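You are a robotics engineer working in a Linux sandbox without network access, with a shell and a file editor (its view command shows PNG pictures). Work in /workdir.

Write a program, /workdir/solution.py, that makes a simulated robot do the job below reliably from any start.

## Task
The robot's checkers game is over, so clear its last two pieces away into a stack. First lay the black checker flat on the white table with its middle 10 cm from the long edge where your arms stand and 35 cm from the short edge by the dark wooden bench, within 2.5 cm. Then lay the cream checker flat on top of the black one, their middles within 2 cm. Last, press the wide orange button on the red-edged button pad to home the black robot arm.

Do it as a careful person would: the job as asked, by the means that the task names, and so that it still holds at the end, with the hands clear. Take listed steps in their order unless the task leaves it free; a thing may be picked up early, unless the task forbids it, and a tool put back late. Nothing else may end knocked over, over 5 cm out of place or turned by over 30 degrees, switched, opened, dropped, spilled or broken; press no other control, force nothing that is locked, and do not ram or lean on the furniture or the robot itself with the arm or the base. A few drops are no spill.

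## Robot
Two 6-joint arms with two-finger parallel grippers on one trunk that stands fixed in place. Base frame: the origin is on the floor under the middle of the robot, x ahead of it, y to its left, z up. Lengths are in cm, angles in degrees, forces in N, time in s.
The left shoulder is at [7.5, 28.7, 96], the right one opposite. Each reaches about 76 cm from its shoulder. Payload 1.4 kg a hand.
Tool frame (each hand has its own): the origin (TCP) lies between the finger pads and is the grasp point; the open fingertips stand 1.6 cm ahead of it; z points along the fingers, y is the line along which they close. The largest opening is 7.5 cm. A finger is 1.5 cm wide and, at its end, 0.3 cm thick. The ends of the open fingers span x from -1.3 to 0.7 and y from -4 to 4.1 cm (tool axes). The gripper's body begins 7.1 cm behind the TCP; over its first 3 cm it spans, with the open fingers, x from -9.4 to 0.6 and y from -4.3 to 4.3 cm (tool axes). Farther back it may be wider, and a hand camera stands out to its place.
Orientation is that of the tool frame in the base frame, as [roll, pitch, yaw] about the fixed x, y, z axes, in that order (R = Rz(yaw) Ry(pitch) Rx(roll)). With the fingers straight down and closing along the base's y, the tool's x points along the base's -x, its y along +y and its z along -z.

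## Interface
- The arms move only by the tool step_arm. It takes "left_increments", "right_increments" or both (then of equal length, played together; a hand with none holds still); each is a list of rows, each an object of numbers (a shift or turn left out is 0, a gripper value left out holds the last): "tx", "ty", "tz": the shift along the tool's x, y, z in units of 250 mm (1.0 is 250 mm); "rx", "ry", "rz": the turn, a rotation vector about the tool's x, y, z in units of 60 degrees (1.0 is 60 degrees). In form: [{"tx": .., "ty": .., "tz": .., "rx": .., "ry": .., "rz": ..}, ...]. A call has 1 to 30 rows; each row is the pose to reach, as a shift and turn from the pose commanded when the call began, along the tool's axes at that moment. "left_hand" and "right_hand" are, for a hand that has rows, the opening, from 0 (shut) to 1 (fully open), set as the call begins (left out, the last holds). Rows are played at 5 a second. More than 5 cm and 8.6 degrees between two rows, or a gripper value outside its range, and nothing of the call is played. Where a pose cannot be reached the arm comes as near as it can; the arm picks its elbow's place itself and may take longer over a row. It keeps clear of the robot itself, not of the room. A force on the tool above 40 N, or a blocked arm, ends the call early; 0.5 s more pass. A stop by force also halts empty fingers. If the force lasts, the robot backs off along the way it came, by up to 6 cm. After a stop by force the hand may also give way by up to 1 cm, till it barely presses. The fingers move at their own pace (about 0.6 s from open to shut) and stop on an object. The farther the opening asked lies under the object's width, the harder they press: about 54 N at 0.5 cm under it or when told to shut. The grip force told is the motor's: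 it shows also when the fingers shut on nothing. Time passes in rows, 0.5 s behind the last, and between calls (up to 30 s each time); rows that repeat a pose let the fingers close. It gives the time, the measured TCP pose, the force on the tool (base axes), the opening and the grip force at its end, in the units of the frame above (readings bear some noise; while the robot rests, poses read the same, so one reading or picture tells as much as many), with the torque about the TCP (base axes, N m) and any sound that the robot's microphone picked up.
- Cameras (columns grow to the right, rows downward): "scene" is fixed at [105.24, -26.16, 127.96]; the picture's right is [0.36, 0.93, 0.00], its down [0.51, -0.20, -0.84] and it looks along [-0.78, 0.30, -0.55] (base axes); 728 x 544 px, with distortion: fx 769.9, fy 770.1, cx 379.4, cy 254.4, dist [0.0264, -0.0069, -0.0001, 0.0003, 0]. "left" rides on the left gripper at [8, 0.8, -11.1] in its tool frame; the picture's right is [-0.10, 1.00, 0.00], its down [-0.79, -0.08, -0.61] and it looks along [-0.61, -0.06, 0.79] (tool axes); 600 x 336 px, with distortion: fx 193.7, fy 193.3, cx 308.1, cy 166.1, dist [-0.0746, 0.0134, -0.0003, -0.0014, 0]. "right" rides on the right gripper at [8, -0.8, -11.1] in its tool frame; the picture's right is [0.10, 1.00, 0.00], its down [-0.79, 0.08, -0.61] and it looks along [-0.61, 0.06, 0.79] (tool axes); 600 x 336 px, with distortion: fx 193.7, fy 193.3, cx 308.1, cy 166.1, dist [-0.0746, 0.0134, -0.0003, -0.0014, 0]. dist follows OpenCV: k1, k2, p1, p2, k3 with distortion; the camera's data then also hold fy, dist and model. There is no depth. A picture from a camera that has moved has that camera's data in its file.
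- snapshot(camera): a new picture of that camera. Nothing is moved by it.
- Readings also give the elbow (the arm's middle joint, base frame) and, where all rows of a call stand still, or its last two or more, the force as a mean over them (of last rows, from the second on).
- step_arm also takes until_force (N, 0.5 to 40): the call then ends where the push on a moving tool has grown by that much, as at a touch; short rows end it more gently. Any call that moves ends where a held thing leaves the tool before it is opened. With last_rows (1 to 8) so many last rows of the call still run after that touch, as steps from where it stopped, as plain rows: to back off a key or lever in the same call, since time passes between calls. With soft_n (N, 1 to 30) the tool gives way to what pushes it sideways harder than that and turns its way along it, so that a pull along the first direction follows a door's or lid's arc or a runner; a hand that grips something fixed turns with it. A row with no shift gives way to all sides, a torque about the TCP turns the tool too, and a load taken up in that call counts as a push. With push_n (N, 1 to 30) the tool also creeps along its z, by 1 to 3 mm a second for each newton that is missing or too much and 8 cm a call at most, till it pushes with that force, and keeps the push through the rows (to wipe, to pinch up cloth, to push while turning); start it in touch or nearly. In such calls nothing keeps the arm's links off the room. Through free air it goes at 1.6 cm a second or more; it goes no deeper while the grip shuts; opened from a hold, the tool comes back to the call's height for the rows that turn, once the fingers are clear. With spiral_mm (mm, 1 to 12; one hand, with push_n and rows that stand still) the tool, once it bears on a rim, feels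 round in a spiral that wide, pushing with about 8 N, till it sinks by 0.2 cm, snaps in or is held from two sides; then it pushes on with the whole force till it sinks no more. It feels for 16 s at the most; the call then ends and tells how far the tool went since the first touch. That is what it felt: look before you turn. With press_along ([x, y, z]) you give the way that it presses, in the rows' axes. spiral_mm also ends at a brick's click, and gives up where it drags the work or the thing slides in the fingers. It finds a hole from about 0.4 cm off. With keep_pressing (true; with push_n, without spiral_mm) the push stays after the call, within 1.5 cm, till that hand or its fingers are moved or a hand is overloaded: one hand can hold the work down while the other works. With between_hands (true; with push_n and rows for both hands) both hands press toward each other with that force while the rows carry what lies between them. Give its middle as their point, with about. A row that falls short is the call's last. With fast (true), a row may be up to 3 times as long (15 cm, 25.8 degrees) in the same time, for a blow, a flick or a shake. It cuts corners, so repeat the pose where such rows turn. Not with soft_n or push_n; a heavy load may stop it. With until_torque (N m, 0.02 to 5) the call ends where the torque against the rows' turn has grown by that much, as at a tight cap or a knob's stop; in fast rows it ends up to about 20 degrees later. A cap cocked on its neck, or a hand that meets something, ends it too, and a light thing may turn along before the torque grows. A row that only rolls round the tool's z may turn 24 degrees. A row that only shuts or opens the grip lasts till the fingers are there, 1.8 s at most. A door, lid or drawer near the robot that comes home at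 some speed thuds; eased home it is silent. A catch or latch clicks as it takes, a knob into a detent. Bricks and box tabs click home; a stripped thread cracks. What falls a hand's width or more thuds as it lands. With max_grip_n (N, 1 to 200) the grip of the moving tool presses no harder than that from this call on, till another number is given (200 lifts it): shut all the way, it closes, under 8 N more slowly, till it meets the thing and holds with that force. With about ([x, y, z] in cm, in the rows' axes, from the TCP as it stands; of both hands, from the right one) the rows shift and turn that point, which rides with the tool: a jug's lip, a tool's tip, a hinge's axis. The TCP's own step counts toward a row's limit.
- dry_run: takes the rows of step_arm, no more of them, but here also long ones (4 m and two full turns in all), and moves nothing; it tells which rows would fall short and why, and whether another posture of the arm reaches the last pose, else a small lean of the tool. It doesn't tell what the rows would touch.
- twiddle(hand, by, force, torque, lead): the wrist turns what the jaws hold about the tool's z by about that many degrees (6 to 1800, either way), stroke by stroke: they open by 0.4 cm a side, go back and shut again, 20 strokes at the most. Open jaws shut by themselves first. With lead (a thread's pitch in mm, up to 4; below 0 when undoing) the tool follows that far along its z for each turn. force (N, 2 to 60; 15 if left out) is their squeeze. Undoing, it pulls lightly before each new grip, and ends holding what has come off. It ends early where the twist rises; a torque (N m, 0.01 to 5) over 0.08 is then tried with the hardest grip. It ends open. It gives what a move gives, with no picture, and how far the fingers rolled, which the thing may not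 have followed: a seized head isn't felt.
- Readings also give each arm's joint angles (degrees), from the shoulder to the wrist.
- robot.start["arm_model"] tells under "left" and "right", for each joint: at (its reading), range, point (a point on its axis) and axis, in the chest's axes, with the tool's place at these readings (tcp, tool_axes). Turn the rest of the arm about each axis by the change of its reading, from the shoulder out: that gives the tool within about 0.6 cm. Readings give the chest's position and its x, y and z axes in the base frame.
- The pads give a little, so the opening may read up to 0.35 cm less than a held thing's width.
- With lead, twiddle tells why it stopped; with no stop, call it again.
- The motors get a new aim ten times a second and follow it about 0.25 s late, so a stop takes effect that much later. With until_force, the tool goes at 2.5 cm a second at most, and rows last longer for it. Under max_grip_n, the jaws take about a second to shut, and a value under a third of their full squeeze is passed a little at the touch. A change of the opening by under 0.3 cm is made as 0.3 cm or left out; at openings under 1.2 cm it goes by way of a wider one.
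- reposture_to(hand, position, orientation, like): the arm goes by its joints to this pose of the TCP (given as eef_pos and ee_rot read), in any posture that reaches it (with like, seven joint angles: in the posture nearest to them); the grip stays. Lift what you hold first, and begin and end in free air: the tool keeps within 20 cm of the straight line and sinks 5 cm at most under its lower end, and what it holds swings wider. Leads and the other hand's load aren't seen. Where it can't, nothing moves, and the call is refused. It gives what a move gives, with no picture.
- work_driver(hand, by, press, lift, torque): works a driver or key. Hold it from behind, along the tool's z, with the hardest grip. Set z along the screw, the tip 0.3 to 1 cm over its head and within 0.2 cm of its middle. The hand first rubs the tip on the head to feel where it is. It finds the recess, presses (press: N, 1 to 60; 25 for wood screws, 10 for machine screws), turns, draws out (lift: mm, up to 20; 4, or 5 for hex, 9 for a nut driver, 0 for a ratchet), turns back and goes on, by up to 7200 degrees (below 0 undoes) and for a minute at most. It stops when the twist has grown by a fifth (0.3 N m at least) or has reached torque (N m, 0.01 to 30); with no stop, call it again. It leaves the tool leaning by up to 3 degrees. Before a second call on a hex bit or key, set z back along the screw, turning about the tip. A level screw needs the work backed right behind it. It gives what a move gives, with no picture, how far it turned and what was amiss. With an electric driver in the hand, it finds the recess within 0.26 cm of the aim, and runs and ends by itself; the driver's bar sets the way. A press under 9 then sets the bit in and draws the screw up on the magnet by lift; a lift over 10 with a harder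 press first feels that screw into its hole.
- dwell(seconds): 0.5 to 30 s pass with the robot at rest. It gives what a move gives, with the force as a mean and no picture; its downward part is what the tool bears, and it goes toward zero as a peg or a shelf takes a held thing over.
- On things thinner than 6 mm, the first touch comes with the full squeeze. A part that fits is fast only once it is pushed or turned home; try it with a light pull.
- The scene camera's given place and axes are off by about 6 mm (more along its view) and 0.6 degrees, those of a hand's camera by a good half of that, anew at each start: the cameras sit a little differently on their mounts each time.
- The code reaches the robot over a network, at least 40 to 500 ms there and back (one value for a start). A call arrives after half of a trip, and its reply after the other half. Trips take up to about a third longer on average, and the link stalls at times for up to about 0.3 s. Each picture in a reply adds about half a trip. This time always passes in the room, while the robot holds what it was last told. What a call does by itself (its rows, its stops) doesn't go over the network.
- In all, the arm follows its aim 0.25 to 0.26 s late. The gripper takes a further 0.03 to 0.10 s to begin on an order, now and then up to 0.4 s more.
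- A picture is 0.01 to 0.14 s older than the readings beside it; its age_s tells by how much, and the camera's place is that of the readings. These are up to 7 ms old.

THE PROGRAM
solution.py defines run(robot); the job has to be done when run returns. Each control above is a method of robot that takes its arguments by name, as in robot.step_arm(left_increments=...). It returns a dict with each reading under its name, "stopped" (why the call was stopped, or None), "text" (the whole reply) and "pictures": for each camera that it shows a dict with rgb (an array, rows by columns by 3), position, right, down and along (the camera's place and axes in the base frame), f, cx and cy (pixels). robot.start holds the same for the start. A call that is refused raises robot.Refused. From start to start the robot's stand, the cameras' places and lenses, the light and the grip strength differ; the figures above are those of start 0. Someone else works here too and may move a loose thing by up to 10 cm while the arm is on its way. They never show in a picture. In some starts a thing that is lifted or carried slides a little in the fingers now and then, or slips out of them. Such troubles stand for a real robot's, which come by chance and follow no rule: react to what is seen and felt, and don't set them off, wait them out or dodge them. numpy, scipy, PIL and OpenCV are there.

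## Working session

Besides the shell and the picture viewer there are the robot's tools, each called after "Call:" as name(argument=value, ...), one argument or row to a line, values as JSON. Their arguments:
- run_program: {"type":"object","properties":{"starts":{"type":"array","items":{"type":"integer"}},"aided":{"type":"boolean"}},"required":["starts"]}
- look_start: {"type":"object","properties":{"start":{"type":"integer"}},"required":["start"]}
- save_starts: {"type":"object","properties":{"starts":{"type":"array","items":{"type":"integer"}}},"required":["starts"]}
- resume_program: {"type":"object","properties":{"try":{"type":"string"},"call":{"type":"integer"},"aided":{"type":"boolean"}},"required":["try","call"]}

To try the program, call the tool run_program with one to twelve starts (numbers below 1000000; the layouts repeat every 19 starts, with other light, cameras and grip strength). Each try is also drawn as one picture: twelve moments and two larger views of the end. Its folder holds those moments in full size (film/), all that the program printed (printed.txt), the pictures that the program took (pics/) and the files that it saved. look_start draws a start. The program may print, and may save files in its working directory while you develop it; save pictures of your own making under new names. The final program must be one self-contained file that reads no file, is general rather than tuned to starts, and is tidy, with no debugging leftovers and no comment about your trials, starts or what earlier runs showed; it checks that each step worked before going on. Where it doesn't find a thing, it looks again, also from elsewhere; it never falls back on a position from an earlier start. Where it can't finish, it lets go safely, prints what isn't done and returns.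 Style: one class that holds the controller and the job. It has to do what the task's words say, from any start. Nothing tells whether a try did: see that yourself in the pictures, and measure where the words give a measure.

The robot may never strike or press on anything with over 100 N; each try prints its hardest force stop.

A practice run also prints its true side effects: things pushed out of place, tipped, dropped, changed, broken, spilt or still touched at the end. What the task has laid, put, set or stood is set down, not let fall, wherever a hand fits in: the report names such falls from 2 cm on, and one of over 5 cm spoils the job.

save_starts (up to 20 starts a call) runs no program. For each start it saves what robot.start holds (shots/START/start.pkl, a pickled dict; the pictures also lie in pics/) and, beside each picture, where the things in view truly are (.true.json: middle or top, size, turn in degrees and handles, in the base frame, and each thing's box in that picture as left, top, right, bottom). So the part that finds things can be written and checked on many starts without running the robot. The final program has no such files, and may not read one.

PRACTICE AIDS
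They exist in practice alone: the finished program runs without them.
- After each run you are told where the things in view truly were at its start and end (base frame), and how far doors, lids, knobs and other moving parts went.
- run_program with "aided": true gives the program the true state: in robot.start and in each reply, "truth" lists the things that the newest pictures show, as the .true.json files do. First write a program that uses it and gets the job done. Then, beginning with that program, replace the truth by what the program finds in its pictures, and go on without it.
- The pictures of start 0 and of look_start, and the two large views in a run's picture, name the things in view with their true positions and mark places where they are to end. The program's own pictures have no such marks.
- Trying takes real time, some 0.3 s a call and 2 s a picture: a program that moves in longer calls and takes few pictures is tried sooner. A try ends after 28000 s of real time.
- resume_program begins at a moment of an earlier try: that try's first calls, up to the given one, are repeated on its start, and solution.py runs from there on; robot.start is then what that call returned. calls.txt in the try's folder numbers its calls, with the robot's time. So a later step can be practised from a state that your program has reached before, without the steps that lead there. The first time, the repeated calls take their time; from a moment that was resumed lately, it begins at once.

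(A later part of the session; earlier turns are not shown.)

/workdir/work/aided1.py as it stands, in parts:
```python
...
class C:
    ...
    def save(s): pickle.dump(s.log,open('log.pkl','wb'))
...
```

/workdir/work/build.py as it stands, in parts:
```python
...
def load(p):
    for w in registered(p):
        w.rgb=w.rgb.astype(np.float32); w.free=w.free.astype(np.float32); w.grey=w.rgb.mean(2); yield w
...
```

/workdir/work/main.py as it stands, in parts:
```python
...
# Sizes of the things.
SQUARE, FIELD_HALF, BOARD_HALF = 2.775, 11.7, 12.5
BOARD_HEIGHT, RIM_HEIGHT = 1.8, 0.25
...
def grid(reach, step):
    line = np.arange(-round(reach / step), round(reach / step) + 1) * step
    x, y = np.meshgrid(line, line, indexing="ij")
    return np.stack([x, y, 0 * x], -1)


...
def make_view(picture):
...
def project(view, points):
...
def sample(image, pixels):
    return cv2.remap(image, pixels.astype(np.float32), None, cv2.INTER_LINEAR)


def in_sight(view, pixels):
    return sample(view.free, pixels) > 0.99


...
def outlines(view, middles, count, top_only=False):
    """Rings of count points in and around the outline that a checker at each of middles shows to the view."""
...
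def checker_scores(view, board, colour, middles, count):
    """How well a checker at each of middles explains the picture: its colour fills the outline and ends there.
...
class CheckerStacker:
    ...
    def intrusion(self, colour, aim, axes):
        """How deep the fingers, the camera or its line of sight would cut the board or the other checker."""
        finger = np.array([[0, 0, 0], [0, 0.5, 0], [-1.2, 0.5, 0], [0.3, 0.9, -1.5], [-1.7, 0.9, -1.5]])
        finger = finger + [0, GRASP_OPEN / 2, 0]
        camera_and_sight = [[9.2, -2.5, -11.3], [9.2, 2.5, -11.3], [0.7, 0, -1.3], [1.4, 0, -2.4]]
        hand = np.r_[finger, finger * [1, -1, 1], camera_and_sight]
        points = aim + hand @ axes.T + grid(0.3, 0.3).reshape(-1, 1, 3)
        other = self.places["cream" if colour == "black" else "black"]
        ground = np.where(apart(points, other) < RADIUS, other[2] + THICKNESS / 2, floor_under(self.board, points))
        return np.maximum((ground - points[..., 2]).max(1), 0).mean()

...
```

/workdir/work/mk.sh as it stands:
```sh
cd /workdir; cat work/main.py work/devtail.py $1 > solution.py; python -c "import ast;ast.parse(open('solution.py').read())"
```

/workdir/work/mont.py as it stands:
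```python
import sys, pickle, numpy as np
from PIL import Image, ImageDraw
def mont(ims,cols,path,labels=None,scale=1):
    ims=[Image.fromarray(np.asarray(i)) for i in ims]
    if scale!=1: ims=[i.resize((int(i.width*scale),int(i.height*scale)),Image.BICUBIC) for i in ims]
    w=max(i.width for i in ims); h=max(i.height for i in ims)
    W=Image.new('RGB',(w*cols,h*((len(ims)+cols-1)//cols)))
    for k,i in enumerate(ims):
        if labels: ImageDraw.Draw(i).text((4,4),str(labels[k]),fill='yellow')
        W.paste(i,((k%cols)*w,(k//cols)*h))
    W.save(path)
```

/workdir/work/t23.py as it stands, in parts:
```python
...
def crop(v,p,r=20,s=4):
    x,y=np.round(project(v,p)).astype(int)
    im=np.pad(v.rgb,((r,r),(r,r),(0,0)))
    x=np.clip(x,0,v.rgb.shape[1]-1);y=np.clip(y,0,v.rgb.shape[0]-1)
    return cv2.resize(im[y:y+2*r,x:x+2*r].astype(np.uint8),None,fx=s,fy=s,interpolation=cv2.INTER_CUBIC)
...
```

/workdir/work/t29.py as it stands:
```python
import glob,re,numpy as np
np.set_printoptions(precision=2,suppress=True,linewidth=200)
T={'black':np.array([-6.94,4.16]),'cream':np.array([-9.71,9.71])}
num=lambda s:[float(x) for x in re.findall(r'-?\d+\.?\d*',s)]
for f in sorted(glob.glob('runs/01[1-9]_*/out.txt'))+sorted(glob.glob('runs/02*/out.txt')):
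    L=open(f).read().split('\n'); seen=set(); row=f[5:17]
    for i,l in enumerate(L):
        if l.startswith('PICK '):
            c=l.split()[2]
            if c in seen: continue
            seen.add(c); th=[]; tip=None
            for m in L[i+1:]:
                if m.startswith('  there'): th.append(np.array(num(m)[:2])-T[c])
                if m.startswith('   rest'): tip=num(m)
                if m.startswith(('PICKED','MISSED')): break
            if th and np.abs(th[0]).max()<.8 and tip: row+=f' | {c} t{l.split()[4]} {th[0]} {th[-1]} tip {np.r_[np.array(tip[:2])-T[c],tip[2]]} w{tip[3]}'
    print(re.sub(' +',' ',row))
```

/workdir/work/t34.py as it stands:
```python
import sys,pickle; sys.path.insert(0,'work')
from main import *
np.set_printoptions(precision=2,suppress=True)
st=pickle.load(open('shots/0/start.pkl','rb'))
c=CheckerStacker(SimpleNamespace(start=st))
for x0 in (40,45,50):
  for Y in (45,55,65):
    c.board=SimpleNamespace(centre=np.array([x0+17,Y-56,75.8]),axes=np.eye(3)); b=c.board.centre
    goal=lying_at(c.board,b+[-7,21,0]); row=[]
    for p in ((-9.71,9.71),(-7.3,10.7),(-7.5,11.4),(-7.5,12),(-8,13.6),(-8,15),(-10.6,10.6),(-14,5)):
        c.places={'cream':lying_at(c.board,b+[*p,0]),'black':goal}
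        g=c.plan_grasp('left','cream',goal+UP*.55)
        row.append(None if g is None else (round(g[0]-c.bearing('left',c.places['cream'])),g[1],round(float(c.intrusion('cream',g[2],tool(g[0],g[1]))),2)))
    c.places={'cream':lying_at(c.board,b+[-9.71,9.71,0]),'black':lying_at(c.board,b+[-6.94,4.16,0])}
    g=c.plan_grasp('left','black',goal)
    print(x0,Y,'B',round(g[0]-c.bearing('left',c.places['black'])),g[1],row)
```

```bash
cd /workdir && sed -i 's|SQUARE, FIELD_HALF, BOARD_HALF = 2.775, 11.7, 12.5|SQUARE, FIELD_HALF, BOARD_HALF = 2.775, 11.8, 12.5|; s|finger = np.array(\[\[0, 0, 0\], \[0, 0.5, 0\], \[-1.2, 0.5, 0\],|finger = np.array([[0, 0, 0], [0, 0.35, 0], [-1.2, 0.35, 0],|' work/main.py && grep -n "finger = np" work/main.py && python work/t34.py
```

```text
159:    finger = np.array([[0.5, -0.1, 1.7], [0.5, 0.4, 1.7], [-0.9, -0.1, 1.7], [1, 1.5, -2],
726:        finger = np.array([[0, 0, 0], [0, 0.35, 0], [-1.2, 0.35, 0], [0.3, 0.9, -1.5], [-1.7, 0.9, -1.5]])
40 45 B 0 28 [(0, 26, 0.0), (-45, 23, 0.0), (0, 18, 0.0), (0, 17, 0.0), (-60, 17, 0.54), (-45, 15, 0.0), (30, 15, 0.1), (45, 17, 0.0)]
40 55 B 0 16 [(-15, 15, 0.0), (-60, 15, 0.0), (0, 15, 0.0), (0, 15, 0.0), (-60, 36, 0.83), (-45, 15, 0.0), (15, 15, 0.1), (30, 15, 0.02)]
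40 65 B 0 15 [(-30, 15, 0.0), (-75, 15, 0.0), (0, 15, 0.0), (0, 15, 0.0), (90, 15, 0.58), (-60, 15, 0.0), (0, 15, 0.1), (30, 15, 0.02)]
45 45 B 0 37 [(-15, 26, 0.0), (-45, 37, 0.0), (0, 27, 0.0), (0, 27, 0.0), (-60, 39, 0.4), (-30, 24, 0.0), (15, 23, 0.1), (30, 36, 0.41)]
45 55 B 0 25 [(-15, 15, 0.0), (15, 18, 0.05), (0, 17, 0.0), (0, 17, 0.0), (-75, 36, 0.83), (-45, 15, 0.0), (15, 15, 0.1), (30, 15, 0.0)]
45 65 B 0 16 [(-30, 15, 0.0), (0, 15, 0.05), (0, 15, 0.0), (0, 15, 0.0), (90, 15, 0.58), (-60, 15, 0.0), (0, 15, 0.1), (15, 15, 0.02)]
50 45 B 0 44 [(0, 36, 0.0), (-45, 47, 0.0), (0, 37, 0.0), (0, 36, 0.0), (-45, 42, 1.41), (-30, 36, 0.0), (15, 33, 0.1), (30, 36, 0.41)]
50 55 B 0 35 [(-15, 25, 0.0), (-45, 37, 0.0), (0, 27, 0.0), (0, 27, 0.0), (-60, 40, 1.18), (-45, 30, 0.0), (0, 23, 0.1), (30, 23, 0.0)]
50 65 B 0 27 [(-30, 21, 0.0), (0, 22, 0.1), (0, 22, 0.0), (0, 22, 0.0), (-75, 46, 0.72), (-45, 23, 0.0), (0, 21, 0.1), (15, 21, 0.0)]
```

```bash
cd /workdir && bash work/mk.sh && wc -l solution.py
```

```text
1022 solution.py
```

Call:
run_program(
  starts=[120,121,122,123,124,125,126,127],
  aided=true,
)

```text
start 120: the program ran to its end; ended at 106 s after 72 calls; force stops 0; side effects: none; picture: runs/016_start120/film.png
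truly, at the start (base frame, cm): checker middle [60.1, 8.2, 76.1], turned 0.0 degrees; checker middle [57.3, 13.7, 76.1], turned 0.0 degrees; home button middle [57.5, -16.5, 76.8], slid to -0.0 (shut 0.0, open 0.2); checkers board middle [60.7, 4.0, 75.0], turned 0.0 degrees; shoulder minus button middle [60.6, -14.9, 76.8], slid to -0.0 (shut 0.0, open 0.2); elbow minus button middle [60.6, -18.1, 76.8], slid to -0.0 (shut 0.0, open 0.2); checkers board folding half middle [73.4, 4.0, 75.4], turned to 0.0 degrees (shut 180.0, open 0.0); down button middle [60.6, -21.3, 76.8], slid to -0.0 (shut 0.0, open 0.2); shoulder plus button middle [63.3, -14.9, 76.8], slid to -0.0 (shut 0.0, open 0.2); go button middle [60.6, -24.9, 76.8], slid to -0.0 (shut 0.0, open 0.2); elbow plus button middle [63.3, -18.1, 76.8], slid to -0.0 (shut 0.0, open 0.2)
truly, at the end (base frame, cm): checker middle [59.8, 25.1, 74.3], turned 17.0 degrees; white table top [90.3, -4.0, 74.0], turned 0.0 degrees; checker middle [59.9, 25.0, 74.8], turned 29.0 degrees; home button middle [57.5, -16.5, 76.8], slid to -0.0 (shut 0.0, open 0.2); game clock rocker middle [60.5, -48.7, 80.0], turned to -5.0 degrees (shut -5.0, open 5.0); go button middle [60.6, -24.9, 76.8], slid to -0.0 (shut 0.0, open 0.2); down button middle [60.6, -21.3, 76.8], slid to -0.0 (shut 0.0, open 0.2); save button middle [63.3, -24.9, 76.8], slid to -0.0 (shut 0.0, open 0.2); elbow minus button middle [60.6, -18.1, 76.8], slid to -0.0 (shut 0.0, open 0.2); game clock middle [63.4, -49.1, 76.6], turned 82.0 degrees; up button middle [63.3, -21.3, 76.8], slid to -0.0 (shut 0.0, open 0.2); shoulder minus button middle [60.6, -14.9, 76.8], slid to -0.0 (shut 0.0, open 0.2); button pad middle [65.5, -20.0, 75.3], turned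 -90.0 degrees; elbow plus button middle [63.3, -18.1, 76.8], slid to -0.0 (shut 0.0, open 0.2); button pad power switch middle [67.3, -25.6, 77.0], slid to 1.2 (shut 0.0, open 1.2); game clock power switch middle [67.7, -43.2, 76.2], slid to 1.2 (shut 0.0, open 1.2)
truly, parts that move: home button slides from 0 (shut) to 2 (open) mm: -0 at the start, -0 to 2.5 on the way, -0 at the end; shoulder minus button slides from 0 (shut) to 2 (open) mm: -0 at the start, -0 to -0 on the way, -0 at the end; elbow minus button slides from 0 (shut) to 2 (open) mm: -0 at the start, -0 to -0 on the way, -0 at the end; checkers board folding half turns from 180 (shut) to 0 (open) degrees: 0 at the start, 0 to 0 on the way, 0 at the end; down button slides from 0 (shut) to 2 (open) mm: -0 at the start, -0 to -0 on the way, -0 at the end; shoulder plus button slides from 0 (shut) to 2 (open) mm: -0 at the start, -0 to -0 on the way, -0 at the end; go button slides from 0 (shut) to 2 (open) mm: -0 at the start, -0 to -0 on the way, -0 at the end; elbow plus button slides from 0 (shut) to 2 (open) mm: -0 at the start, -0 to -0 on the way, -0 at the end
The job is done.

start 121: the program ran to its end; ended at 115 s after 73 calls; force stops 0; side effects: none; picture: runs/016_start121/film.png
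truly, at the start (base frame, cm): checker middle [50.1, -1.8, 76.1], turned 0.0 degrees; checker middle [47.3, 3.7, 76.1], turned 0.0 degrees; home button middle [47.5, -26.5, 76.8], slid to -0.0 (shut 0.0, open 0.2); shoulder minus button middle [50.6, -24.9, 76.8], slid to -0.0 (shut 0.0, open 0.2); checkers board middle [50.7, -6.0, 75.0], turned 0.0 degrees; elbow minus button middle [50.6, -28.1, 76.8], slid to -0.0 (shut 0.0, open 0.2); shoulder plus button middle [53.3, -24.9, 76.8], slid to -0.0 (shut 0.0, open 0.2); elbow plus button middle [53.3, -28.1, 76.8], slid to -0.0 (shut 0.0, open 0.2); down button middle [50.6, -31.3, 76.8], slid to -0.0 (shut 0.0, open 0.2); button pad middle [55.5, -30.0, 75.3], turned -90.0 degrees; up button middle [53.3, -31.3, 76.8], slid to -0.0 (shut 0.0, open 0.2); go button middle [50.6, -34.9, 76.8], slid to -0.0 (shut 0.0, open 0.2); save button middle [53.3, -34.9, 76.8], slid to -0.0 (shut 0.0, open 0.2); button pad power switch middle [57.3, -35.6, 77.0], slid to 1.2 (shut 0.0, open 1.2); checkers board folding half middle [63.4, -6.0, 75.4], turned to 0.0 degrees (shut 180.0, open 0.0)
truly, at the end (base frame, cm): checker middle [50.1, 15.2, 74.3], turned 17.0 degrees; white table top [80.3, -14.0, 74.0], turned 0.0 degrees; checker middle [50.2, 15.2, 74.8], turned 30.0 degrees; home button middle [47.5, -26.5, 76.8], slid to -0.0 (shut 0.0, open 0.2); go button middle [50.6, -34.9, 76.8], slid to -0.0 (shut 0.0, open 0.2); down button middle [50.6, -31.3, 76.8], slid to -0.0 (shut 0.0, open 0.2); elbow minus button middle [50.6, -28.1, 76.8], slid to -0.0 (shut 0.0, open 0.2); shoulder minus button middle [50.6, -24.9, 76.8], slid to -0.0 (shut 0.0, open 0.2); save button middle [53.3, -34.9, 76.8], slid to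 -0.0 (shut 0.0, open 0.2); up button middle [53.3, -31.3, 76.8], slid to -0.0 (shut 0.0, open 0.2); elbow plus button middle [53.3, -28.1, 76.8], slid to -0.0 (shut 0.0, open 0.2); button pad middle [55.5, -30.0, 75.3], turned -90.0 degrees; shoulder plus button middle [53.3, -24.9, 76.8], slid to -0.0 (shut 0.0, open 0.2); button pad power switch middle [57.3, -35.6, 77.0], slid to 1.2 (shut 0.0, open 1.2); game clock rocker middle [50.5, -58.7, 80.0], turned to -5.0 degrees (shut -5.0, open 5.0); game clock middle [53.4, -59.1, 76.6], turned 82.0 degrees
truly, parts that move: home button slides from 0 (shut) to 2 (open) mm: -0 at the start, -0 to 2.5 on the way, -0 at the end; shoulder minus button slides from 0 (shut) to 2 (open) mm: -0 at the start, -0 to -0 on the way, -0 at the end; elbow minus button slides from 0 (shut) to 2 (open) mm: -0 at the start, -0 to -0 on the way, -0 at the end; shoulder plus button slides from 0 (shut) to 2 (open) mm: -0 at the start, -0 to -0 on the way, -0 at the end; elbow plus button slides from 0 (shut) to 2 (open) mm: -0 at the start, -0 to -0 on the way, -0 at the end; down button slides from 0 (shut) to 2 (open) mm: -0 at the start, -0 to -0 on the way, -0 at the end; up button slides from 0 (shut) to 2 (open) mm: -0 at the start, -0 to -0 on the way, -0 at the end; go button slides from 0 (shut) to 2 (open) mm: -0 at the start, -0 to -0 on the way, -0 at the end
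The job is done.

start 122: the program ran to its end; ended at 121 s after 76 calls; force stops 0; side effects: none; picture: runs/016_start122/film.png
truly, at the start (base frame, cm): checker middle [60.1, -6.8, 76.1], turned 0.0 degrees; checker middle [57.3, -1.3, 76.1], turned 0.0 degrees; home button middle [57.5, -31.5, 76.8], slid to -0.0 (shut 0.0, open 0.2); checkers board middle [60.7, -11.0, 75.0], turned 0.0 degrees; shoulder minus button middle [60.6, -29.9, 76.8], slid to -0.0 (shut 0.0, open 0.2); elbow minus button middle [60.6, -33.1, 76.8], slid to -0.0 (shut 0.0, open 0.2); shoulder plus button middle [63.3, -29.9, 76.8], slid to -0.0 (shut 0.0, open 0.2); down button middle [60.6, -36.3, 76.8], slid to -0.0 (shut 0.0, open 0.2); elbow plus button middle [63.3, -33.1, 76.8], slid to -0.0 (shut 0.0, open 0.2)
truly, at the end (base frame, cm): checker middle [59.6, 10.0, 74.3], turned 15.0 degrees; white table top [90.3, -19.0, 74.0], turned 0.0 degrees; checker middle [59.6, 10.0, 74.8], turned 11.0 degrees; home button middle [57.5, -31.5, 76.8], slid to -0.0 (shut 0.0, open 0.2); elbow minus button middle [60.6, -33.1, 76.8], slid to -0.0 (shut 0.0, open 0.2); down button middle [60.6, -36.3, 76.8], slid to -0.0 (shut 0.0, open 0.2); shoulder minus button middle [60.6, -29.9, 76.8], slid to -0.0 (shut 0.0, open 0.2); go button middle [60.6, -39.9, 76.8], slid to -0.0 (shut 0.0, open 0.2); elbow plus button middle [63.3, -33.1, 76.8], slid to -0.0 (shut 0.0, open 0.2); up button middle [63.3, -36.3, 76.8], slid to -0.0 (shut 0.0, open 0.2); shoulder plus button middle [63.3, -29.9, 76.8], slid to -0.0 (shut 0.0, open 0.2); save button middle [63.3, -39.9, 76.8], slid to -0.0 (shut 0.0, open 0.2); button pad middle [65.5, -35.0, 75.3], turned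 -90.0 degrees; button pad power switch middle [67.3, -40.6, 77.0], slid to 1.2 (shut 0.0, open 1.2); checkers board middle [60.6, -11.0, 75.0], turned 0.0 degrees; game clock rocker middle [60.5, -63.7, 80.0], turned to -5.0 degrees (shut -5.0, open 5.0)
truly, parts that move: home button slides from 0 (shut) to 2 (open) mm: -0 at the start, -0 to 2.5 on the way, -0 at the end; shoulder minus button slides from 0 (shut) to 2 (open) mm: -0 at the start, -0 to -0 on the way, -0 at the end; elbow minus button slides from 0 (shut) to 2 (open) mm: -0 at the start, -0 to -0 on the way, -0 at the end; shoulder plus button slides from 0 (shut) to 2 (open) mm: -0 at the start, -0 to -0 on the way, -0 at the end; down button slides from 0 (shut) to 2 (open) mm: -0 at the start, -0 to -0 on the way, -0 at the end; elbow plus button slides from 0 (shut) to 2 (open) mm: -0 at the start, -0 to -0 on the way, -0 at the end; go button slides from 0 (shut) to 2 (open) mm: -0 at the start, -0 to -0 on the way, -0 at the end; up button slides from 0 (shut) to 2 (open) mm: -0 at the start, -0 to -0 on the way, -0 at the end
The job is done.

start 123: the program ran to its end; ended at 103 s after 76 calls; force stops 0; side effects: none; picture: runs/016_start123/film.png
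truly, at the start (base frame, cm): checker middle [50.1, 8.2, 76.1], turned 0.0 degrees; checker middle [47.3, 13.7, 76.1], turned 0.0 degrees; home button middle [47.5, -16.5, 76.8], slid to -0.0 (shut 0.0, open 0.2); checkers board middle [50.7, 4.0, 75.0], turned 0.0 degrees; shoulder minus button middle [50.6, -14.9, 76.8], slid to -0.0 (shut 0.0, open 0.2); elbow minus button middle [50.6, -18.1, 76.8], slid to -0.0 (shut 0.0, open 0.2); down button middle [50.6, -21.3, 76.8], slid to -0.0 (shut 0.0, open 0.2); shoulder plus button middle [53.3, -14.9, 76.8], slid to -0.0 (shut 0.0, open 0.2); elbow plus button middle [53.3, -18.1, 76.8], slid to -0.0 (shut 0.0, open 0.2); go button middle [50.6, -24.9, 76.8], slid to -0.0 (shut 0.0, open 0.2); up button middle [53.3, -21.3, 76.8], slid to -0.0 (shut 0.0, open 0.2); button pad middle [55.5, -20.0, 75.3], turned -90.0 degrees; checkers board folding half middle [63.4, 4.0, 75.4], turned to 0.0 degrees (shut 180.0, open 0.0); save button middle [53.3, -24.9, 76.8], slid to -0.0 (shut 0.0, open 0.2); button pad power switch middle [57.3, -25.6, 77.0], slid to 1.2 (shut 0.0, open 1.2)
truly, at the end (base frame, cm): checker middle [49.8, 24.9, 74.3], turned 21.0 degrees; white table top [80.3, -4.0, 74.0], turned 0.0 degrees; checker middle [49.9, 24.9, 74.8], turned 47.0 degrees; home button middle [47.5, -16.5, 76.8], slid to -0.0 (shut 0.0, open 0.2); game clock rocker middle [50.5, -48.7, 80.0], turned to -5.0 degrees (shut -5.0, open 5.0); go button middle [50.6, -24.9, 76.8], slid to -0.0 (shut 0.0, open 0.2); down button middle [50.6, -21.3, 76.8], slid to -0.0 (shut 0.0, open 0.2); save button middle [53.3, -24.9, 76.8], slid to -0.0 (shut 0.0, open 0.2); elbow minus button middle [50.6, -18.1, 76.8], slid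 to -0.0 (shut 0.0, open 0.2); up button middle [53.3, -21.3, 76.8], slid to -0.0 (shut 0.0, open 0.2); game clock middle [53.4, -49.1, 76.6], turned 82.0 degrees; button pad middle [55.5, -20.0, 75.3], turned -90.0 degrees; button pad power switch middle [57.3, -25.6, 77.0], slid to 1.2 (shut 0.0, open 1.2); elbow plus button middle [53.3, -18.1, 76.8], slid to -0.0 (shut 0.0, open 0.2); shoulder minus button middle [50.6, -14.9, 76.8], slid to -0.0 (shut 0.0, open 0.2); game clock power switch middle [57.7, -43.2, 76.2], slid to 1.2 (shut 0.0, open 1.2)
truly, parts that move: home button slides from 0 (shut) to 2 (open) mm: -0 at the start, -0 to 2.5 on the way, -0 at the end; shoulder minus button slides from 0 (shut) to 2 (open) mm: -0 at the start, -0 to -0 on the way, -0 at the end; elbow minus button slides from 0 (shut) to 2 (open) mm: -0 at the start, -0 to -0 on the way, -0 at the end; down button slides from 0 (shut) to 2 (open) mm: -0 at the start, -0 to -0 on the way, -0 at the end; shoulder plus button slides from 0 (shut) to 2 (open) mm: -0 at the start, -0 to -0 on the way, -0 at the end; elbow plus button slides from 0 (shut) to 2 (open) mm: -0 at the start, -0 to -0 on the way, -0 at the end; go button slides from 0 (shut) to 2 (open) mm: -0 at the start, -0 to -0 on the way, -0 at the end; up button slides from 0 (shut) to 2 (open) mm: -0 at the start, -0 to -0 on the way, -0 at the end
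The job is done.

start 124: the program ran to its end; ended at 99 s after 76 calls; force stops 0; side effects: none; picture: runs/016_start124/film.png
truly, at the start (base frame, cm): checker middle [60.1, -1.8, 76.1], turned 0.0 degrees; white table top [90.3, -14.0, 74.0], turned 0.0 degrees; checker middle [57.3, 3.7, 76.1], turned 0.0 degrees; home button middle [57.5, -26.5, 76.8], slid to -0.0 (shut 0.0, open 0.2); checkers board middle [60.7, -6.0, 75.0], turned 0.0 degrees; shoulder minus button middle [60.6, -24.9, 76.8], slid to -0.0 (shut 0.0, open 0.2); elbow minus button middle [60.6, -28.1, 76.8], slid to -0.0 (shut 0.0, open 0.2); down button middle [60.6, -31.3, 76.8], slid to -0.0 (shut 0.0, open 0.2); shoulder plus button middle [63.3, -24.9, 76.8], slid to -0.0 (shut 0.0, open 0.2); elbow plus button middle [63.3, -28.1, 76.8], slid to -0.0 (shut 0.0, open 0.2); go button middle [60.6, -34.9, 76.8], slid to -0.0 (shut 0.0, open 0.2); up button middle [63.3, -31.3, 76.8], slid to -0.0 (shut 0.0, open 0.2); button pad middle [65.5, -30.0, 75.3], turned -90.0 degrees; save button middle [63.3, -34.9, 76.8], slid to -0.0 (shut 0.0, open 0.2)
truly, at the end (base frame, cm): checker middle [60.1, 15.6, 74.3], turned 15.0 degrees; white table top [90.3, -14.0, 74.0], turned 0.0 degrees; checker middle [60.2, 15.6, 74.8], turned 27.0 degrees; home button middle [57.5, -26.5, 76.8], slid to -0.0 (shut 0.0, open 0.2); go button middle [60.6, -34.9, 76.8], slid to -0.0 (shut 0.0, open 0.2); down button middle [60.6, -31.3, 76.8], slid to -0.0 (shut 0.0, open 0.2); elbow minus button middle [60.6, -28.1, 76.8], slid to -0.0 (shut 0.0, open 0.2); shoulder minus button middle [60.6, -24.9, 76.8], slid to -0.0 (shut 0.0, open 0.2); save button middle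 [63.3, -34.9, 76.8], slid to -0.0 (shut 0.0, open 0.2); up button middle [63.3, -31.3, 76.8], slid to -0.0 (shut 0.0, open 0.2); elbow plus button middle [63.3, -28.1, 76.8], slid to -0.0 (shut 0.0, open 0.2); button pad middle [65.5, -30.0, 75.3], turned -90.0 degrees; shoulder plus button middle [63.3, -24.9, 76.8], slid to -0.0 (shut 0.0, open 0.2); button pad power switch middle [67.3, -35.6, 77.0], slid to 1.2 (shut 0.0, open 1.2); game clock rocker middle [60.5, -58.7, 80.0], turned to -5.0 degrees (shut -5.0, open 5.0); game clock middle [63.4, -59.1, 76.6], turned 82.0 degrees
truly, parts that move: home button slides from 0 (shut) to 2 (open) mm: -0 at the start, -0 to 2.5 on the way, -0 at the end; shoulder minus button slides from 0 (shut) to 2 (open) mm: -0 at the start, -0 to -0 on the way, -0 at the end; elbow minus button slides from 0 (shut) to 2 (open) mm: -0 at the start, -0 to -0 on the way, -0 at the end; down button slides from 0 (shut) to 2 (open) mm: -0 at the start, -0 to -0 on the way, -0 at the end; shoulder plus button slides from 0 (shut) to 2 (open) mm: -0 at the start, -0 to -0 on the way, -0 at the end; elbow plus button slides from 0 (shut) to 2 (open) mm: -0 at the start, -0 to -0 on the way, -0 at the end; go button slides from 0 (shut) to 2 (open) mm: -0 at the start, -0 to -0 on the way, -0 at the end; up button slides from 0 (shut) to 2 (open) mm: -0 at the start, -0 to -0 on the way, -0 at the end
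The job is done.

start 125: the program ran to its end; ended at 103 s after 71 calls; force stops 0; side effects: none; picture: runs/016_start125/film.png
truly, at the start (base frame, cm): checker middle [50.1, 13.2, 76.1], turned 0.0 degrees; white table top [80.3, 1.0, 74.0], turned 0.0 degrees; checker middle [47.3, 18.7, 76.1], turned 0.0 degrees; home button middle [47.5, -11.5, 76.8], slid to -0.0 (shut 0.0, open 0.2); shoulder minus button middle [50.6, -9.9, 76.8], slid to -0.0 (shut 0.0, open 0.2); elbow minus button middle [50.6, -13.1, 76.8], slid to -0.0 (shut 0.0, open 0.2); down button middle [50.6, -16.3, 76.8], slid to -0.0 (shut 0.0, open 0.2); shoulder plus button middle [53.3, -9.9, 76.8], slid to -0.0 (shut 0.0, open 0.2); elbow plus button middle [53.3, -13.1, 76.8], slid to -0.0 (shut 0.0, open 0.2); checkers board middle [50.7, 9.0, 75.0], turned 0.0 degrees; go button middle [50.6, -19.9, 76.8], slid to -0.0 (shut 0.0, open 0.2); up button middle [53.3, -16.3, 76.8], slid to -0.0 (shut 0.0, open 0.2); button pad middle [55.5, -15.0, 75.3], turned -90.0 degrees; save button middle [53.3, -19.9, 76.8], slid to -0.0 (shut 0.0, open 0.2); button pad power switch middle [57.3, -20.6, 77.0], slid to 1.2 (shut 0.0, open 1.2); checkers board folding half middle [63.4, 9.0, 75.4], turned to 0.0 degrees (shut 180.0, open 0.0)
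truly, at the end (base frame, cm): checker middle [50.0, 30.3, 74.3], turned 21.0 degrees; white table top [80.3, 1.0, 74.0], turned 0.0 degrees; checker middle [50.2, 30.3, 74.8], turned 46.0 degrees; home button middle [47.5, -11.5, 76.8], slid to -0.0 (shut 0.0, open 0.2); game clock rocker middle [50.5, -43.7, 80.0], turned to -5.0 degrees (shut -5.0, open 5.0); game clock middle [53.4, -44.1, 76.6], turned 82.0 degrees; go button middle [50.6, -19.9, 76.8], slid to -0.0 (shut 0.0, open 0.2); save button middle [53.3, -19.9, 76.8], slid to -0.0 (shut 0.0, open 0.2); down button middle [50.6, -16.3, 76.8], slid to -0.0 (shut 0.0, open 0.2); game clock power switch middle [57.7, -38.2, 76.2], slid to 1.2 (shut 0.0, open 1.2); up button middle [53.3, -16.3, 76.8], slid to -0.0 (shut 0.0, open 0.2); elbow minus button middle [50.6, -13.1, 76.8], slid to -0.0 (shut 0.0, open 0.2); game clock reset button middle [56.7, -47.1, 76.0], slid to -0.0 (shut 0.0, open 0.2); button pad power switch middle [57.3, -20.6, 77.0], slid to 1.2 (shut 0.0, open 1.2); button pad middle [55.5, -15.0, 75.3], turned -90.0 degrees; game clock start button middle [56.2, -50.3, 76.0], slid to -0.0 (shut 0.0, open 0.2)
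truly, parts that move: home button slides from 0 (shut) to 2 (open) mm: -0 at the start, -0 to 2.5 on the way, -0 at the end; shoulder minus button slides from 0 (shut) to 2 (open) mm: -0 at the start, -0 to -0 on the way, -0 at the end; elbow minus button slides from 0 (shut) to 2 (open) mm: -0 at the start, -0 to -0 on the way, -0 at the end; down button slides from 0 (shut) to 2 (open) mm: -0 at the start, -0 to -0 on the way, -0 at the end; shoulder plus button slides from 0 (shut) to 2 (open) mm: -0 at the start, -0 to -0 on the way, -0 at the end; elbow plus button slides from 0 (shut) to 2 (open) mm: -0 at the start, -0 to -0 on the way, -0 at the end; go button slides from 0 (shut) to 2 (open) mm: -0 at the start, -0 to -0 on the way, -0 at the end; up button slides from 0 (shut) to 2 (open) mm: -0 at the start, -0 to -0 on the way, -0 at the end
The job is done.

start 126: the program ran to its end; ended at 111 s after 72 calls; force stops 0; side effects: none; picture: runs/016_start126/film.png
truly, at the start (base frame, cm): checker middle [50.1, 3.2, 76.1], turned 0.0 degrees; white table top [80.3, -9.0, 74.0], turned 0.0 degrees; checker middle [47.3, 8.7, 76.1], turned 0.0 degrees; home button middle [47.5, -21.5, 76.8], slid to -0.0 (shut 0.0, open 0.2); shoulder minus button middle [50.6, -19.9, 76.8], slid to -0.0 (shut 0.0, open 0.2); elbow minus button middle [50.6, -23.1, 76.8], slid to -0.0 (shut 0.0, open 0.2); shoulder plus button middle [53.3, -19.9, 76.8], slid to -0.0 (shut 0.0, open 0.2); down button middle [50.6, -26.3, 76.8], slid to -0.0 (shut 0.0, open 0.2); elbow plus button middle [53.3, -23.1, 76.8], slid to -0.0 (shut 0.0, open 0.2); up button middle [53.3, -26.3, 76.8], slid to -0.0 (shut 0.0, open 0.2); go button middle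 [50.6, -29.9, 76.8], slid to -0.0 (shut 0.0, open 0.2); button pad middle [55.5, -25.0, 75.3], turned -90.0 degrees; checkers board middle [50.7, -1.0, 75.0], turned 0.0 degrees; save button middle [53.3, -29.9, 76.8], slid to -0.0 (shut 0.0, open 0.2); button pad power switch middle [57.3, -30.6, 77.0], slid to 1.2 (shut 0.0, open 1.2); checkers board folding half middle [63.4, -1.0, 75.4], turned to 0.0 degrees (shut 180.0, open 0.0)
truly, at the end (base frame, cm): checker middle [49.7, 20.3, 74.3], turned 19.0 degrees; white table top [80.3, -9.0, 74.0], turned 0.0 degrees; checker middle [49.8, 20.4, 74.8], turned 30.0 degrees; home button middle [47.5, -21.5, 76.8], slid to -0.0 (shut 0.0, open 0.2); go button middle [50.6, -29.9, 76.8], slid to -0.0 (shut 0.0, open 0.2); down button middle [50.6, -26.3, 76.8], slid to -0.0 (shut 0.0, open 0.2); elbow minus button middle [50.6, -23.1, 76.8], slid to -0.0 (shut 0.0, open 0.2); save button middle [53.3, -29.9, 76.8], slid to -0.0 (shut 0.0, open 0.2); up button middle [53.3, -26.3, 76.8], slid to -0.0 (shut 0.0, open 0.2); shoulder minus button middle [50.6, -19.9, 76.8], slid to -0.0 (shut 0.0, open 0.2); elbow plus button middle [53.3, -23.1, 76.8], slid to -0.0 (shut 0.0, open 0.2); button pad middle [55.5, -25.0, 75.3], turned -90.0 degrees; game clock rocker middle [50.5, -53.7, 80.0], turned to -5.0 degrees (shut -5.0, open 5.0); button pad power switch middle [57.3, -30.6, 77.0], slid to 1.2 (shut 0.0, open 1.2); shoulder plus button middle [53.3, -19.9, 76.8], slid to -0.0 (shut 0.0, open 0.2); game clock middle [53.4, -54.1, 76.6], turned 82.0 degrees
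truly, parts that move: home button slides from 0 (shut) to 2 (open) mm: -0 at the start, -0 to 2.5 on the way, -0 at the end; shoulder minus button slides from 0 (shut) to 2 (open) mm: -0 at the start, -0 to -0 on the way, -0 at the end; elbow minus button slides from 0 (shut) to 2 (open) mm: -0 at the start, -0 to -0 on the way, -0 at the end; shoulder plus button slides from 0 (shut) to 2 (open) mm: -0 at the start, -0 to -0 on the way, -0 at the end; down button slides from 0 (shut) to 2 (open) mm: -0 at the start, -0 to -0 on the way, -0 at the end; elbow plus button slides from 0 (shut) to 2 (open) mm: -0 at the start, -0 to -0 on the way, -0 at the end; up button slides from 0 (shut) to 2 (open) mm: -0 at the start, -0 to -0 on the way, -0 at the end; go button slides from 0 (shut) to 2 (open) mm: -0 at the start, -0 to -0 on the way, -0 at the end
The job is done.

start 127: the program ran to its end; ended at 138 s after 76 calls; force stops 0; side effects: none; picture: runs/016_start127/film.png
truly, at the start (base frame, cm): checker middle [55.1, 8.2, 76.1], turned 0.0 degrees; white table top [85.3, -4.0, 74.0], turned 0.0 degrees; checker middle [52.3, 13.7, 76.1], turned 0.0 degrees; home button middle [52.5, -16.5, 76.8], slid to -0.0 (shut 0.0, open 0.2); shoulder minus button middle [55.6, -14.9, 76.8], slid to -0.0 (shut 0.0, open 0.2); elbow minus button middle [55.6, -18.1, 76.8], slid to -0.0 (shut 0.0, open 0.2); down button middle [55.6, -21.3, 76.8], slid to -0.0 (shut 0.0, open 0.2); checkers board middle [55.7, 4.0, 75.0], turned 0.0 degrees; shoulder plus button middle [58.3, -14.9, 76.8], slid to -0.0 (shut 0.0, open 0.2); go button middle [55.6, -24.9, 76.8], slid to -0.0 (shut 0.0, open 0.2); elbow plus button middle [58.3, -18.1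, 76.8], slid to -0.0 (shut 0.0, open 0.2); up button middle [58.3, -21.3, 76.8], slid to -0.0 (shut 0.0, open 0.2); button pad middle [60.5, -20.0, 75.3], turned -90.0 degrees; save button middle [58.3, -24.9, 76.8], slid to -0.0 (shut 0.0, open 0.2); button pad power switch middle [62.3, -25.6, 77.0], slid to 1.2 (shut 0.0, open 1.2); checkers board folding half middle [68.4, 4.0, 75.4], turned to 0.0 degrees (shut 180.0, open 0.0)
truly, at the end (base frame, cm): checker middle [55.1, 25.5, 74.3], turned 19.0 degrees; white table top [85.3, -4.0, 74.0], turned 0.0 degrees; checker middle [55.3, 25.4, 74.8], turned 43.0 degrees; home button middle [52.5, -16.5, 76.8], slid to -0.0 (shut 0.0, open 0.2); game clock rocker middle [55.5, -48.7, 80.0], turned to -5.0 degrees (shut -5.0, open 5.0); go button middle [55.6, -24.9, 76.8], slid to -0.0 (shut 0.0, open 0.2); down button middle [55.6, -21.3, 76.8], slid to -0.0 (shut 0.0, open 0.2); save button middle [58.3, -24.9, 76.8], slid to -0.0 (shut 0.0, open 0.2); game clock middle [58.4, -49.1, 76.6], turned 82.0 degrees; elbow minus button middle [55.6, -18.1, 76.8], slid to -0.0 (shut 0.0, open 0.2); up button middle [58.3, -21.3, 76.8], slid to -0.0 (shut 0.0, open 0.2); button pad middle [60.5, -20.0, 75.3], turned -90.0 degrees; shoulder minus button middle [55.6, -14.9, 76.8], slid to -0.0 (shut 0.0, open 0.2); elbow plus button middle [58.3, -18.1, 76.8], slid to -0.0 (shut 0.0, open 0.2); button pad power switch middle [62.3, -25.6, 77.0], slid to 1.2 (shut 0.0, open 1.2); game clock power switch middle [62.7, -43.2, 76.2], slid to 1.2 (shut 0.0, open 1.2)
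truly, parts that move: home button slides from 0 (shut) to 2 (open) mm: -0 at the start, -0 to 2.5 on the way, -0 at the end; shoulder minus button slides from 0 (shut) to 2 (open) mm: -0 at the start, -0 to -0 on the way, -0 at the end; elbow minus button slides from 0 (shut) to 2 (open) mm: -0 at the start, -0 to -0 on the way, -0 at the end; down button slides from 0 (shut) to 2 (open) mm: -0 at the start, -0 to -0 on the way, -0 at the end; shoulder plus button slides from 0 (shut) to 2 (open) mm: -0 at the start, -0 to -0 on the way, -0 at the end; go button slides from 0 (shut) to 2 (open) mm: -0 at the start, -0 to -0 on the way, -0 at the end; elbow plus button slides from 0 (shut) to 2 (open) mm: -0 at the start, -0 to -0 on the way, -0 at the end; up button slides from 0 (shut) to 2 (open) mm: -0 at the start, -0 to -0 on the way, -0 at the end
The job is done.
```

```bash
cd /workdir && python work/t29.py | tail -8; grep -cE "MISSED|SLIPPED|NOCLICK|there False|STOP" runs/016_*/out.txt | paste -sd' '; for r in runs/016_*; do awk '/nudge/{f=$NF; if(f>m)m=f} END{printf "%s ", m}' $r/out.txt; done; python -m pyflakes work/main.py 2>&1 | head; awk 'length>120' work/main.py
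```

```text
016_start120 | black t31 [ 0. -0.05] [-0.08 -0.01] tip [-0.08 -0.08 0.18] w2.0 | cream t22 [ 0. -0.16] [-0.04 -0.08] tip [-0.33 0. 0.22] w2.0
016_start121 | black t22 [0.03 0.07] [0.03 0.07] tip [-0.02 0.12 0.22] w1.99 | cream t15 [0.16 0.08] [0.19 0. ] tip [0.15 0.18 0.19] w2.01
016_start122 | black t45 [0.02 0.01] [0.02 0.01] tip [0.43 0.19 0.18] w1.99 | cream t36 [-0.07 -0.13] [ 0.09 -0.21] tip [ 0.32 -0.22 0.23] w1.98
016_start123 | black t15 [-0.02 0.07] [0.02 0.03] tip [-0.2 0.2 0.22] w2.01 | cream t15 [ 0.09 -0.04] [ 0.05 -0.04] tip [-0.13 0.23 0.15] w1.98
016_start124 | black t40 [ 0.1 -0.01] [0.02 0.04] tip [0.22 0.02 0.16] w2.01 | cream t31 [ 0.14 -0.04] [ 0.22 -0.08] tip [ 0.28 -0.11 0.13] w2.01
016_start125 | black t15 [0. 0.03] [0. 0.07] tip [-0.13 0.08 0.14] w2.0 | cream t15 [ 0.16 -0.04] [ 0.08 -0.04] tip [0. 0.04 0.19] w2.0
016_start126 | black t16 [-0.04 0.03] [-0.08 -0.01] tip [-0.32 0.05 0.26] w2.0 | cream t15 [ 0.02 -0.15] [ 0.02 -0.15] tip [-0.15 0.01 0.2 ] w2.0
016_start127 | black t22 [-0.02 0.03] [-0.02 -0.01] tip [-0.07 0.15 0.13] w2.02 | cream t15 [ 0.14 -0.12] [ 0.06 -0.08] tip [0.05 0.19 0.29] w2.02
runs/016_start120/out.txt:0 runs/016_start121/out.txt:0 runs/016_start122/out.txt:0 runs/016_start123/out.txt:0 runs/016_start124/out.txt:0 runs/016_start125/out.txt:0 runs/016_start126/out.txt:0 runs/016_start127/out.txt:0
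3.5 6.5 5.6 6.1 4.4 5.8 6.6 5.0 
python3.13: No module named pyflakes
```

View /workdir/runs/016_start127/film.png

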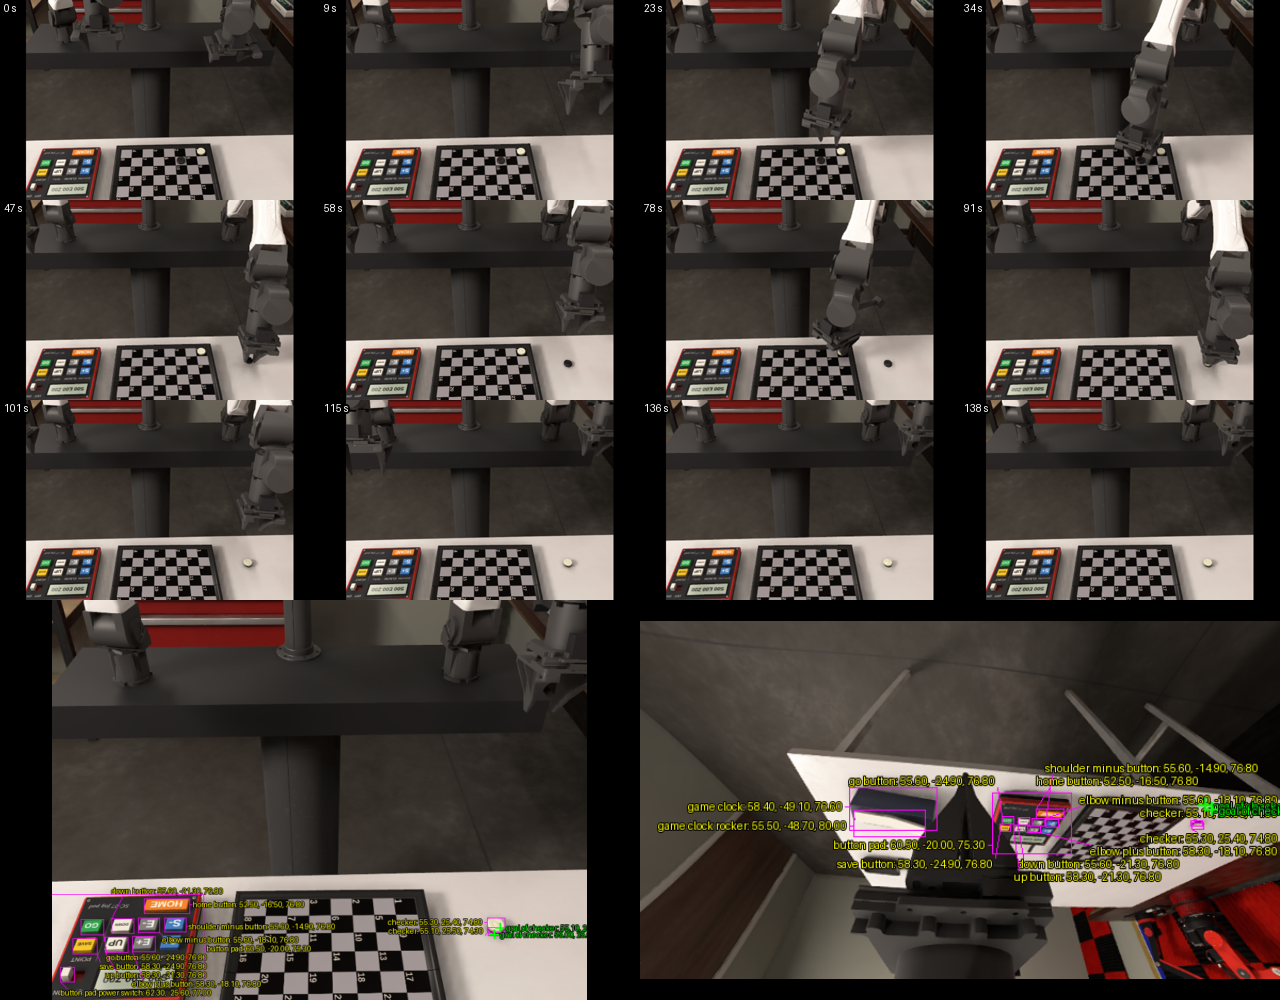

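```bash
cd /workdir && ls runs/016_start127 runs/016_start127/film | head -40; python - <<'E'
from PIL import Image
ims=[]
for r in ('016_start127','016_start122','016_start121'):
    im=Image.open(f'runs/{r}/film.png'); ims.append(im.crop((340,780,640,1000)).resize((600,440),Image.LANCZOS))
o=Image.new('RGB',(1800,440))
for i,m in enumerate(ims): o.paste(m,(600*i,0))
o.save('/tmp/z.png')
E
```

```text
runs/016_start127:
calls.txt
film
film.png
log.pkl
out.txt
pics
printed.txt
solution.py

runs/016_start127/film:
00_0s.png
01_9s.png
02_23s.png
03_34s.png
04_47s.png
05_58s.png
06_78s.png
07_91s.png
08_101s.png
09_115s.png
10_136s.png
11_138s.png
```

View /tmp/z.png

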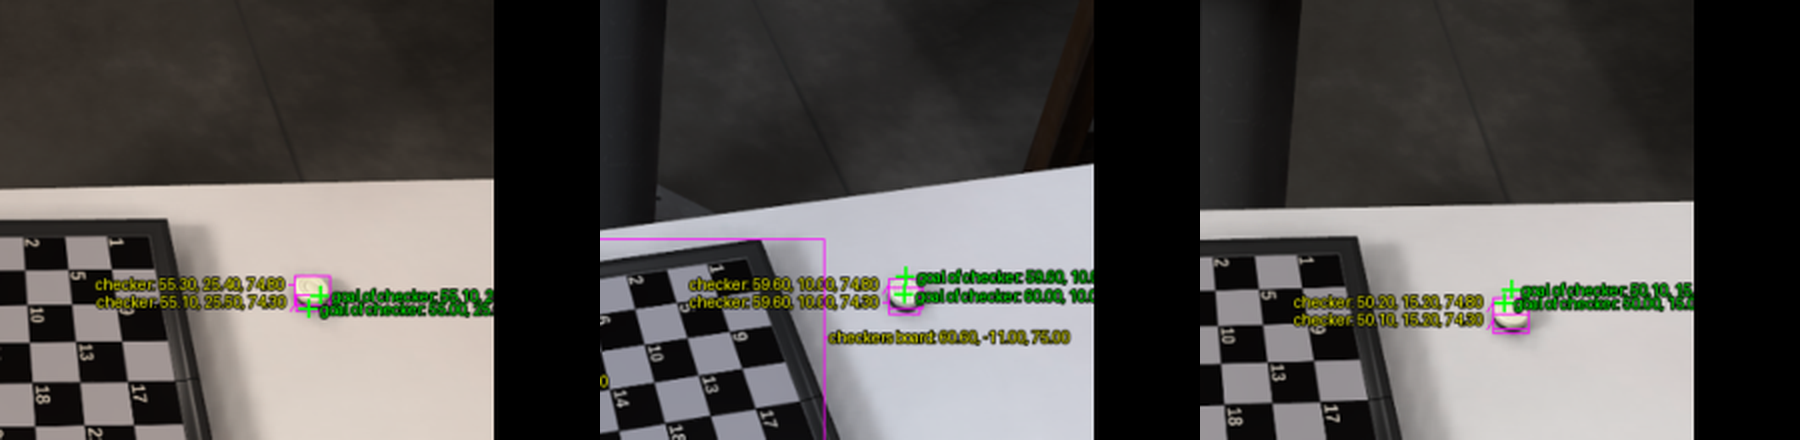

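```bash
cd /workdir && cat > work/t35.py <<'E'
import sys,re; sys.path.insert(0,'work')
import pickle,glob,os,numpy as np
from main import *
from mont import mont
from t23 import crop
np.set_printoptions(precision=2,suppress=True,linewidth=200)
ims=[];lab=[];allr=[]
def darkfrac(view,place):
    pixels = project(view, outlines(view, place[None], 40)).reshape(-1, 40, 2)
    grey = sample(view.grey, pixels)
    return ((grey < 0.45 * np.median(grey[-1])) & in_sight(view, pixels))[:4].mean()
for run in sorted(glob.glob('runs/01[2-9]_*')+glob.glob('runs/02*')):
    if not os.path.exists(run+'/out.txt'): continue
    L=open(run+'/out.txt').read().split('\n'); log=None; ids=[]; row=[]
    for l in L:
        m=re.match(r'  \[(\d+)\] look',l)
        if m: ids.append(int(m[1]))
        elif l.startswith('STOCK'):
            d={k:np.array([float(x) for x in v.split(',')]) for k,v in re.findall(r"'(\w+)': array\(\[([^\]]*)\]",l)}
            if len(d)==2 and abs(d['cream'][2]+.97)<.02 and not row:
                log=log or pickle.load(open(run+'/log.pkl','rb'))
                for i in ids:
                    r=log[i][1]
                    if 'take_stock' not in r['tag'] : continue
                    c=list(r['pictures'])[0]; place,axes,(bc,ba),free=r['posed']
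                    v=make_view(r['pictures'][c]); v.free=free.astype(np.float32); v.place=place; v.axes=axes; b=SimpleNamespace(centre=bc,axes=ba)
                    s=checker_scores(v,b,'cream',bc+d['cream']+grid(.6,.06).reshape(-1,3),40).max()
                    row.append(f"{c[0]}{s:.2f}/{darkfrac(v,bc+d['black']):.2f}")
                    if c!='scene': allr.append((s,crop(v,bc+d['cream'],18,4),f'{run[5:8]}.{run[14:]} {s:.2f}'))
            ids=[]
        elif not l.startswith(('  [',)): ids=[] if l.startswith(('PICK','CARR')) else ids
    if row: print(run[5:],*row,end=' | ')
allr.sort(key=lambda r:r[0]); mont([r[1] for r in allr[:10]],10,'/tmp/m.png',[r[2] for r in allr[:10]])
E
python work/t35.py
```

```text
012_start103 l0.71/0.42 l0.74/0.28 | 012_start104 l0.83/0.23 l0.82/0.20 | 012_start105 s0.68/0.00 l0.71/0.49 | 012_start106 l0.76/0.11 l0.68/0.03 | 012_start109 s0.84/0.16 l0.83/0.06 | 013_start110 l0.75/0.24 l0.75/0.16 | 014_start111 l0.75/0.07 l0.74/0.21 | 014_start112 l0.84/0.23 l0.79/0.30 | 014_start113 l0.74/0.38 l0.73/0.27 | 014_start114 l0.68/0.00 s0.62/0.16 | 015_start114 s0.72/0.12 l0.82/0.19 s0.73/0.11 | 015_start115 s0.73/0.38 l0.71/0.00 l0.59/0.04 l0.75/0.14 | 015_start116 s0.25/0.21 l0.63/0.31 l0.71/0.15 | 015_start117 s0.81/0.19 l0.77/0.23 l0.71/0.29 | 015_start118 s0.75/0.26 l0.75/0.00 l0.73/0.06 | 016_start120 s0.74/0.16 l0.78/0.24 | 016_start121 s0.83/0.07 l0.81/0.30 | 016_start122 s0.85/0.13 l0.81/0.41 | 016_start123 s0.82/0.28 l0.86/0.19 | 016_start124 s0.81/0.06 l0.77/0.31 | 016_start125 s0.81/0.07 l0.74/0.28 | 016_start126 s0.71/0.14 l0.78/0.19 | 016_start127 s0.72/0.08 l0.68/0.24 | 
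```

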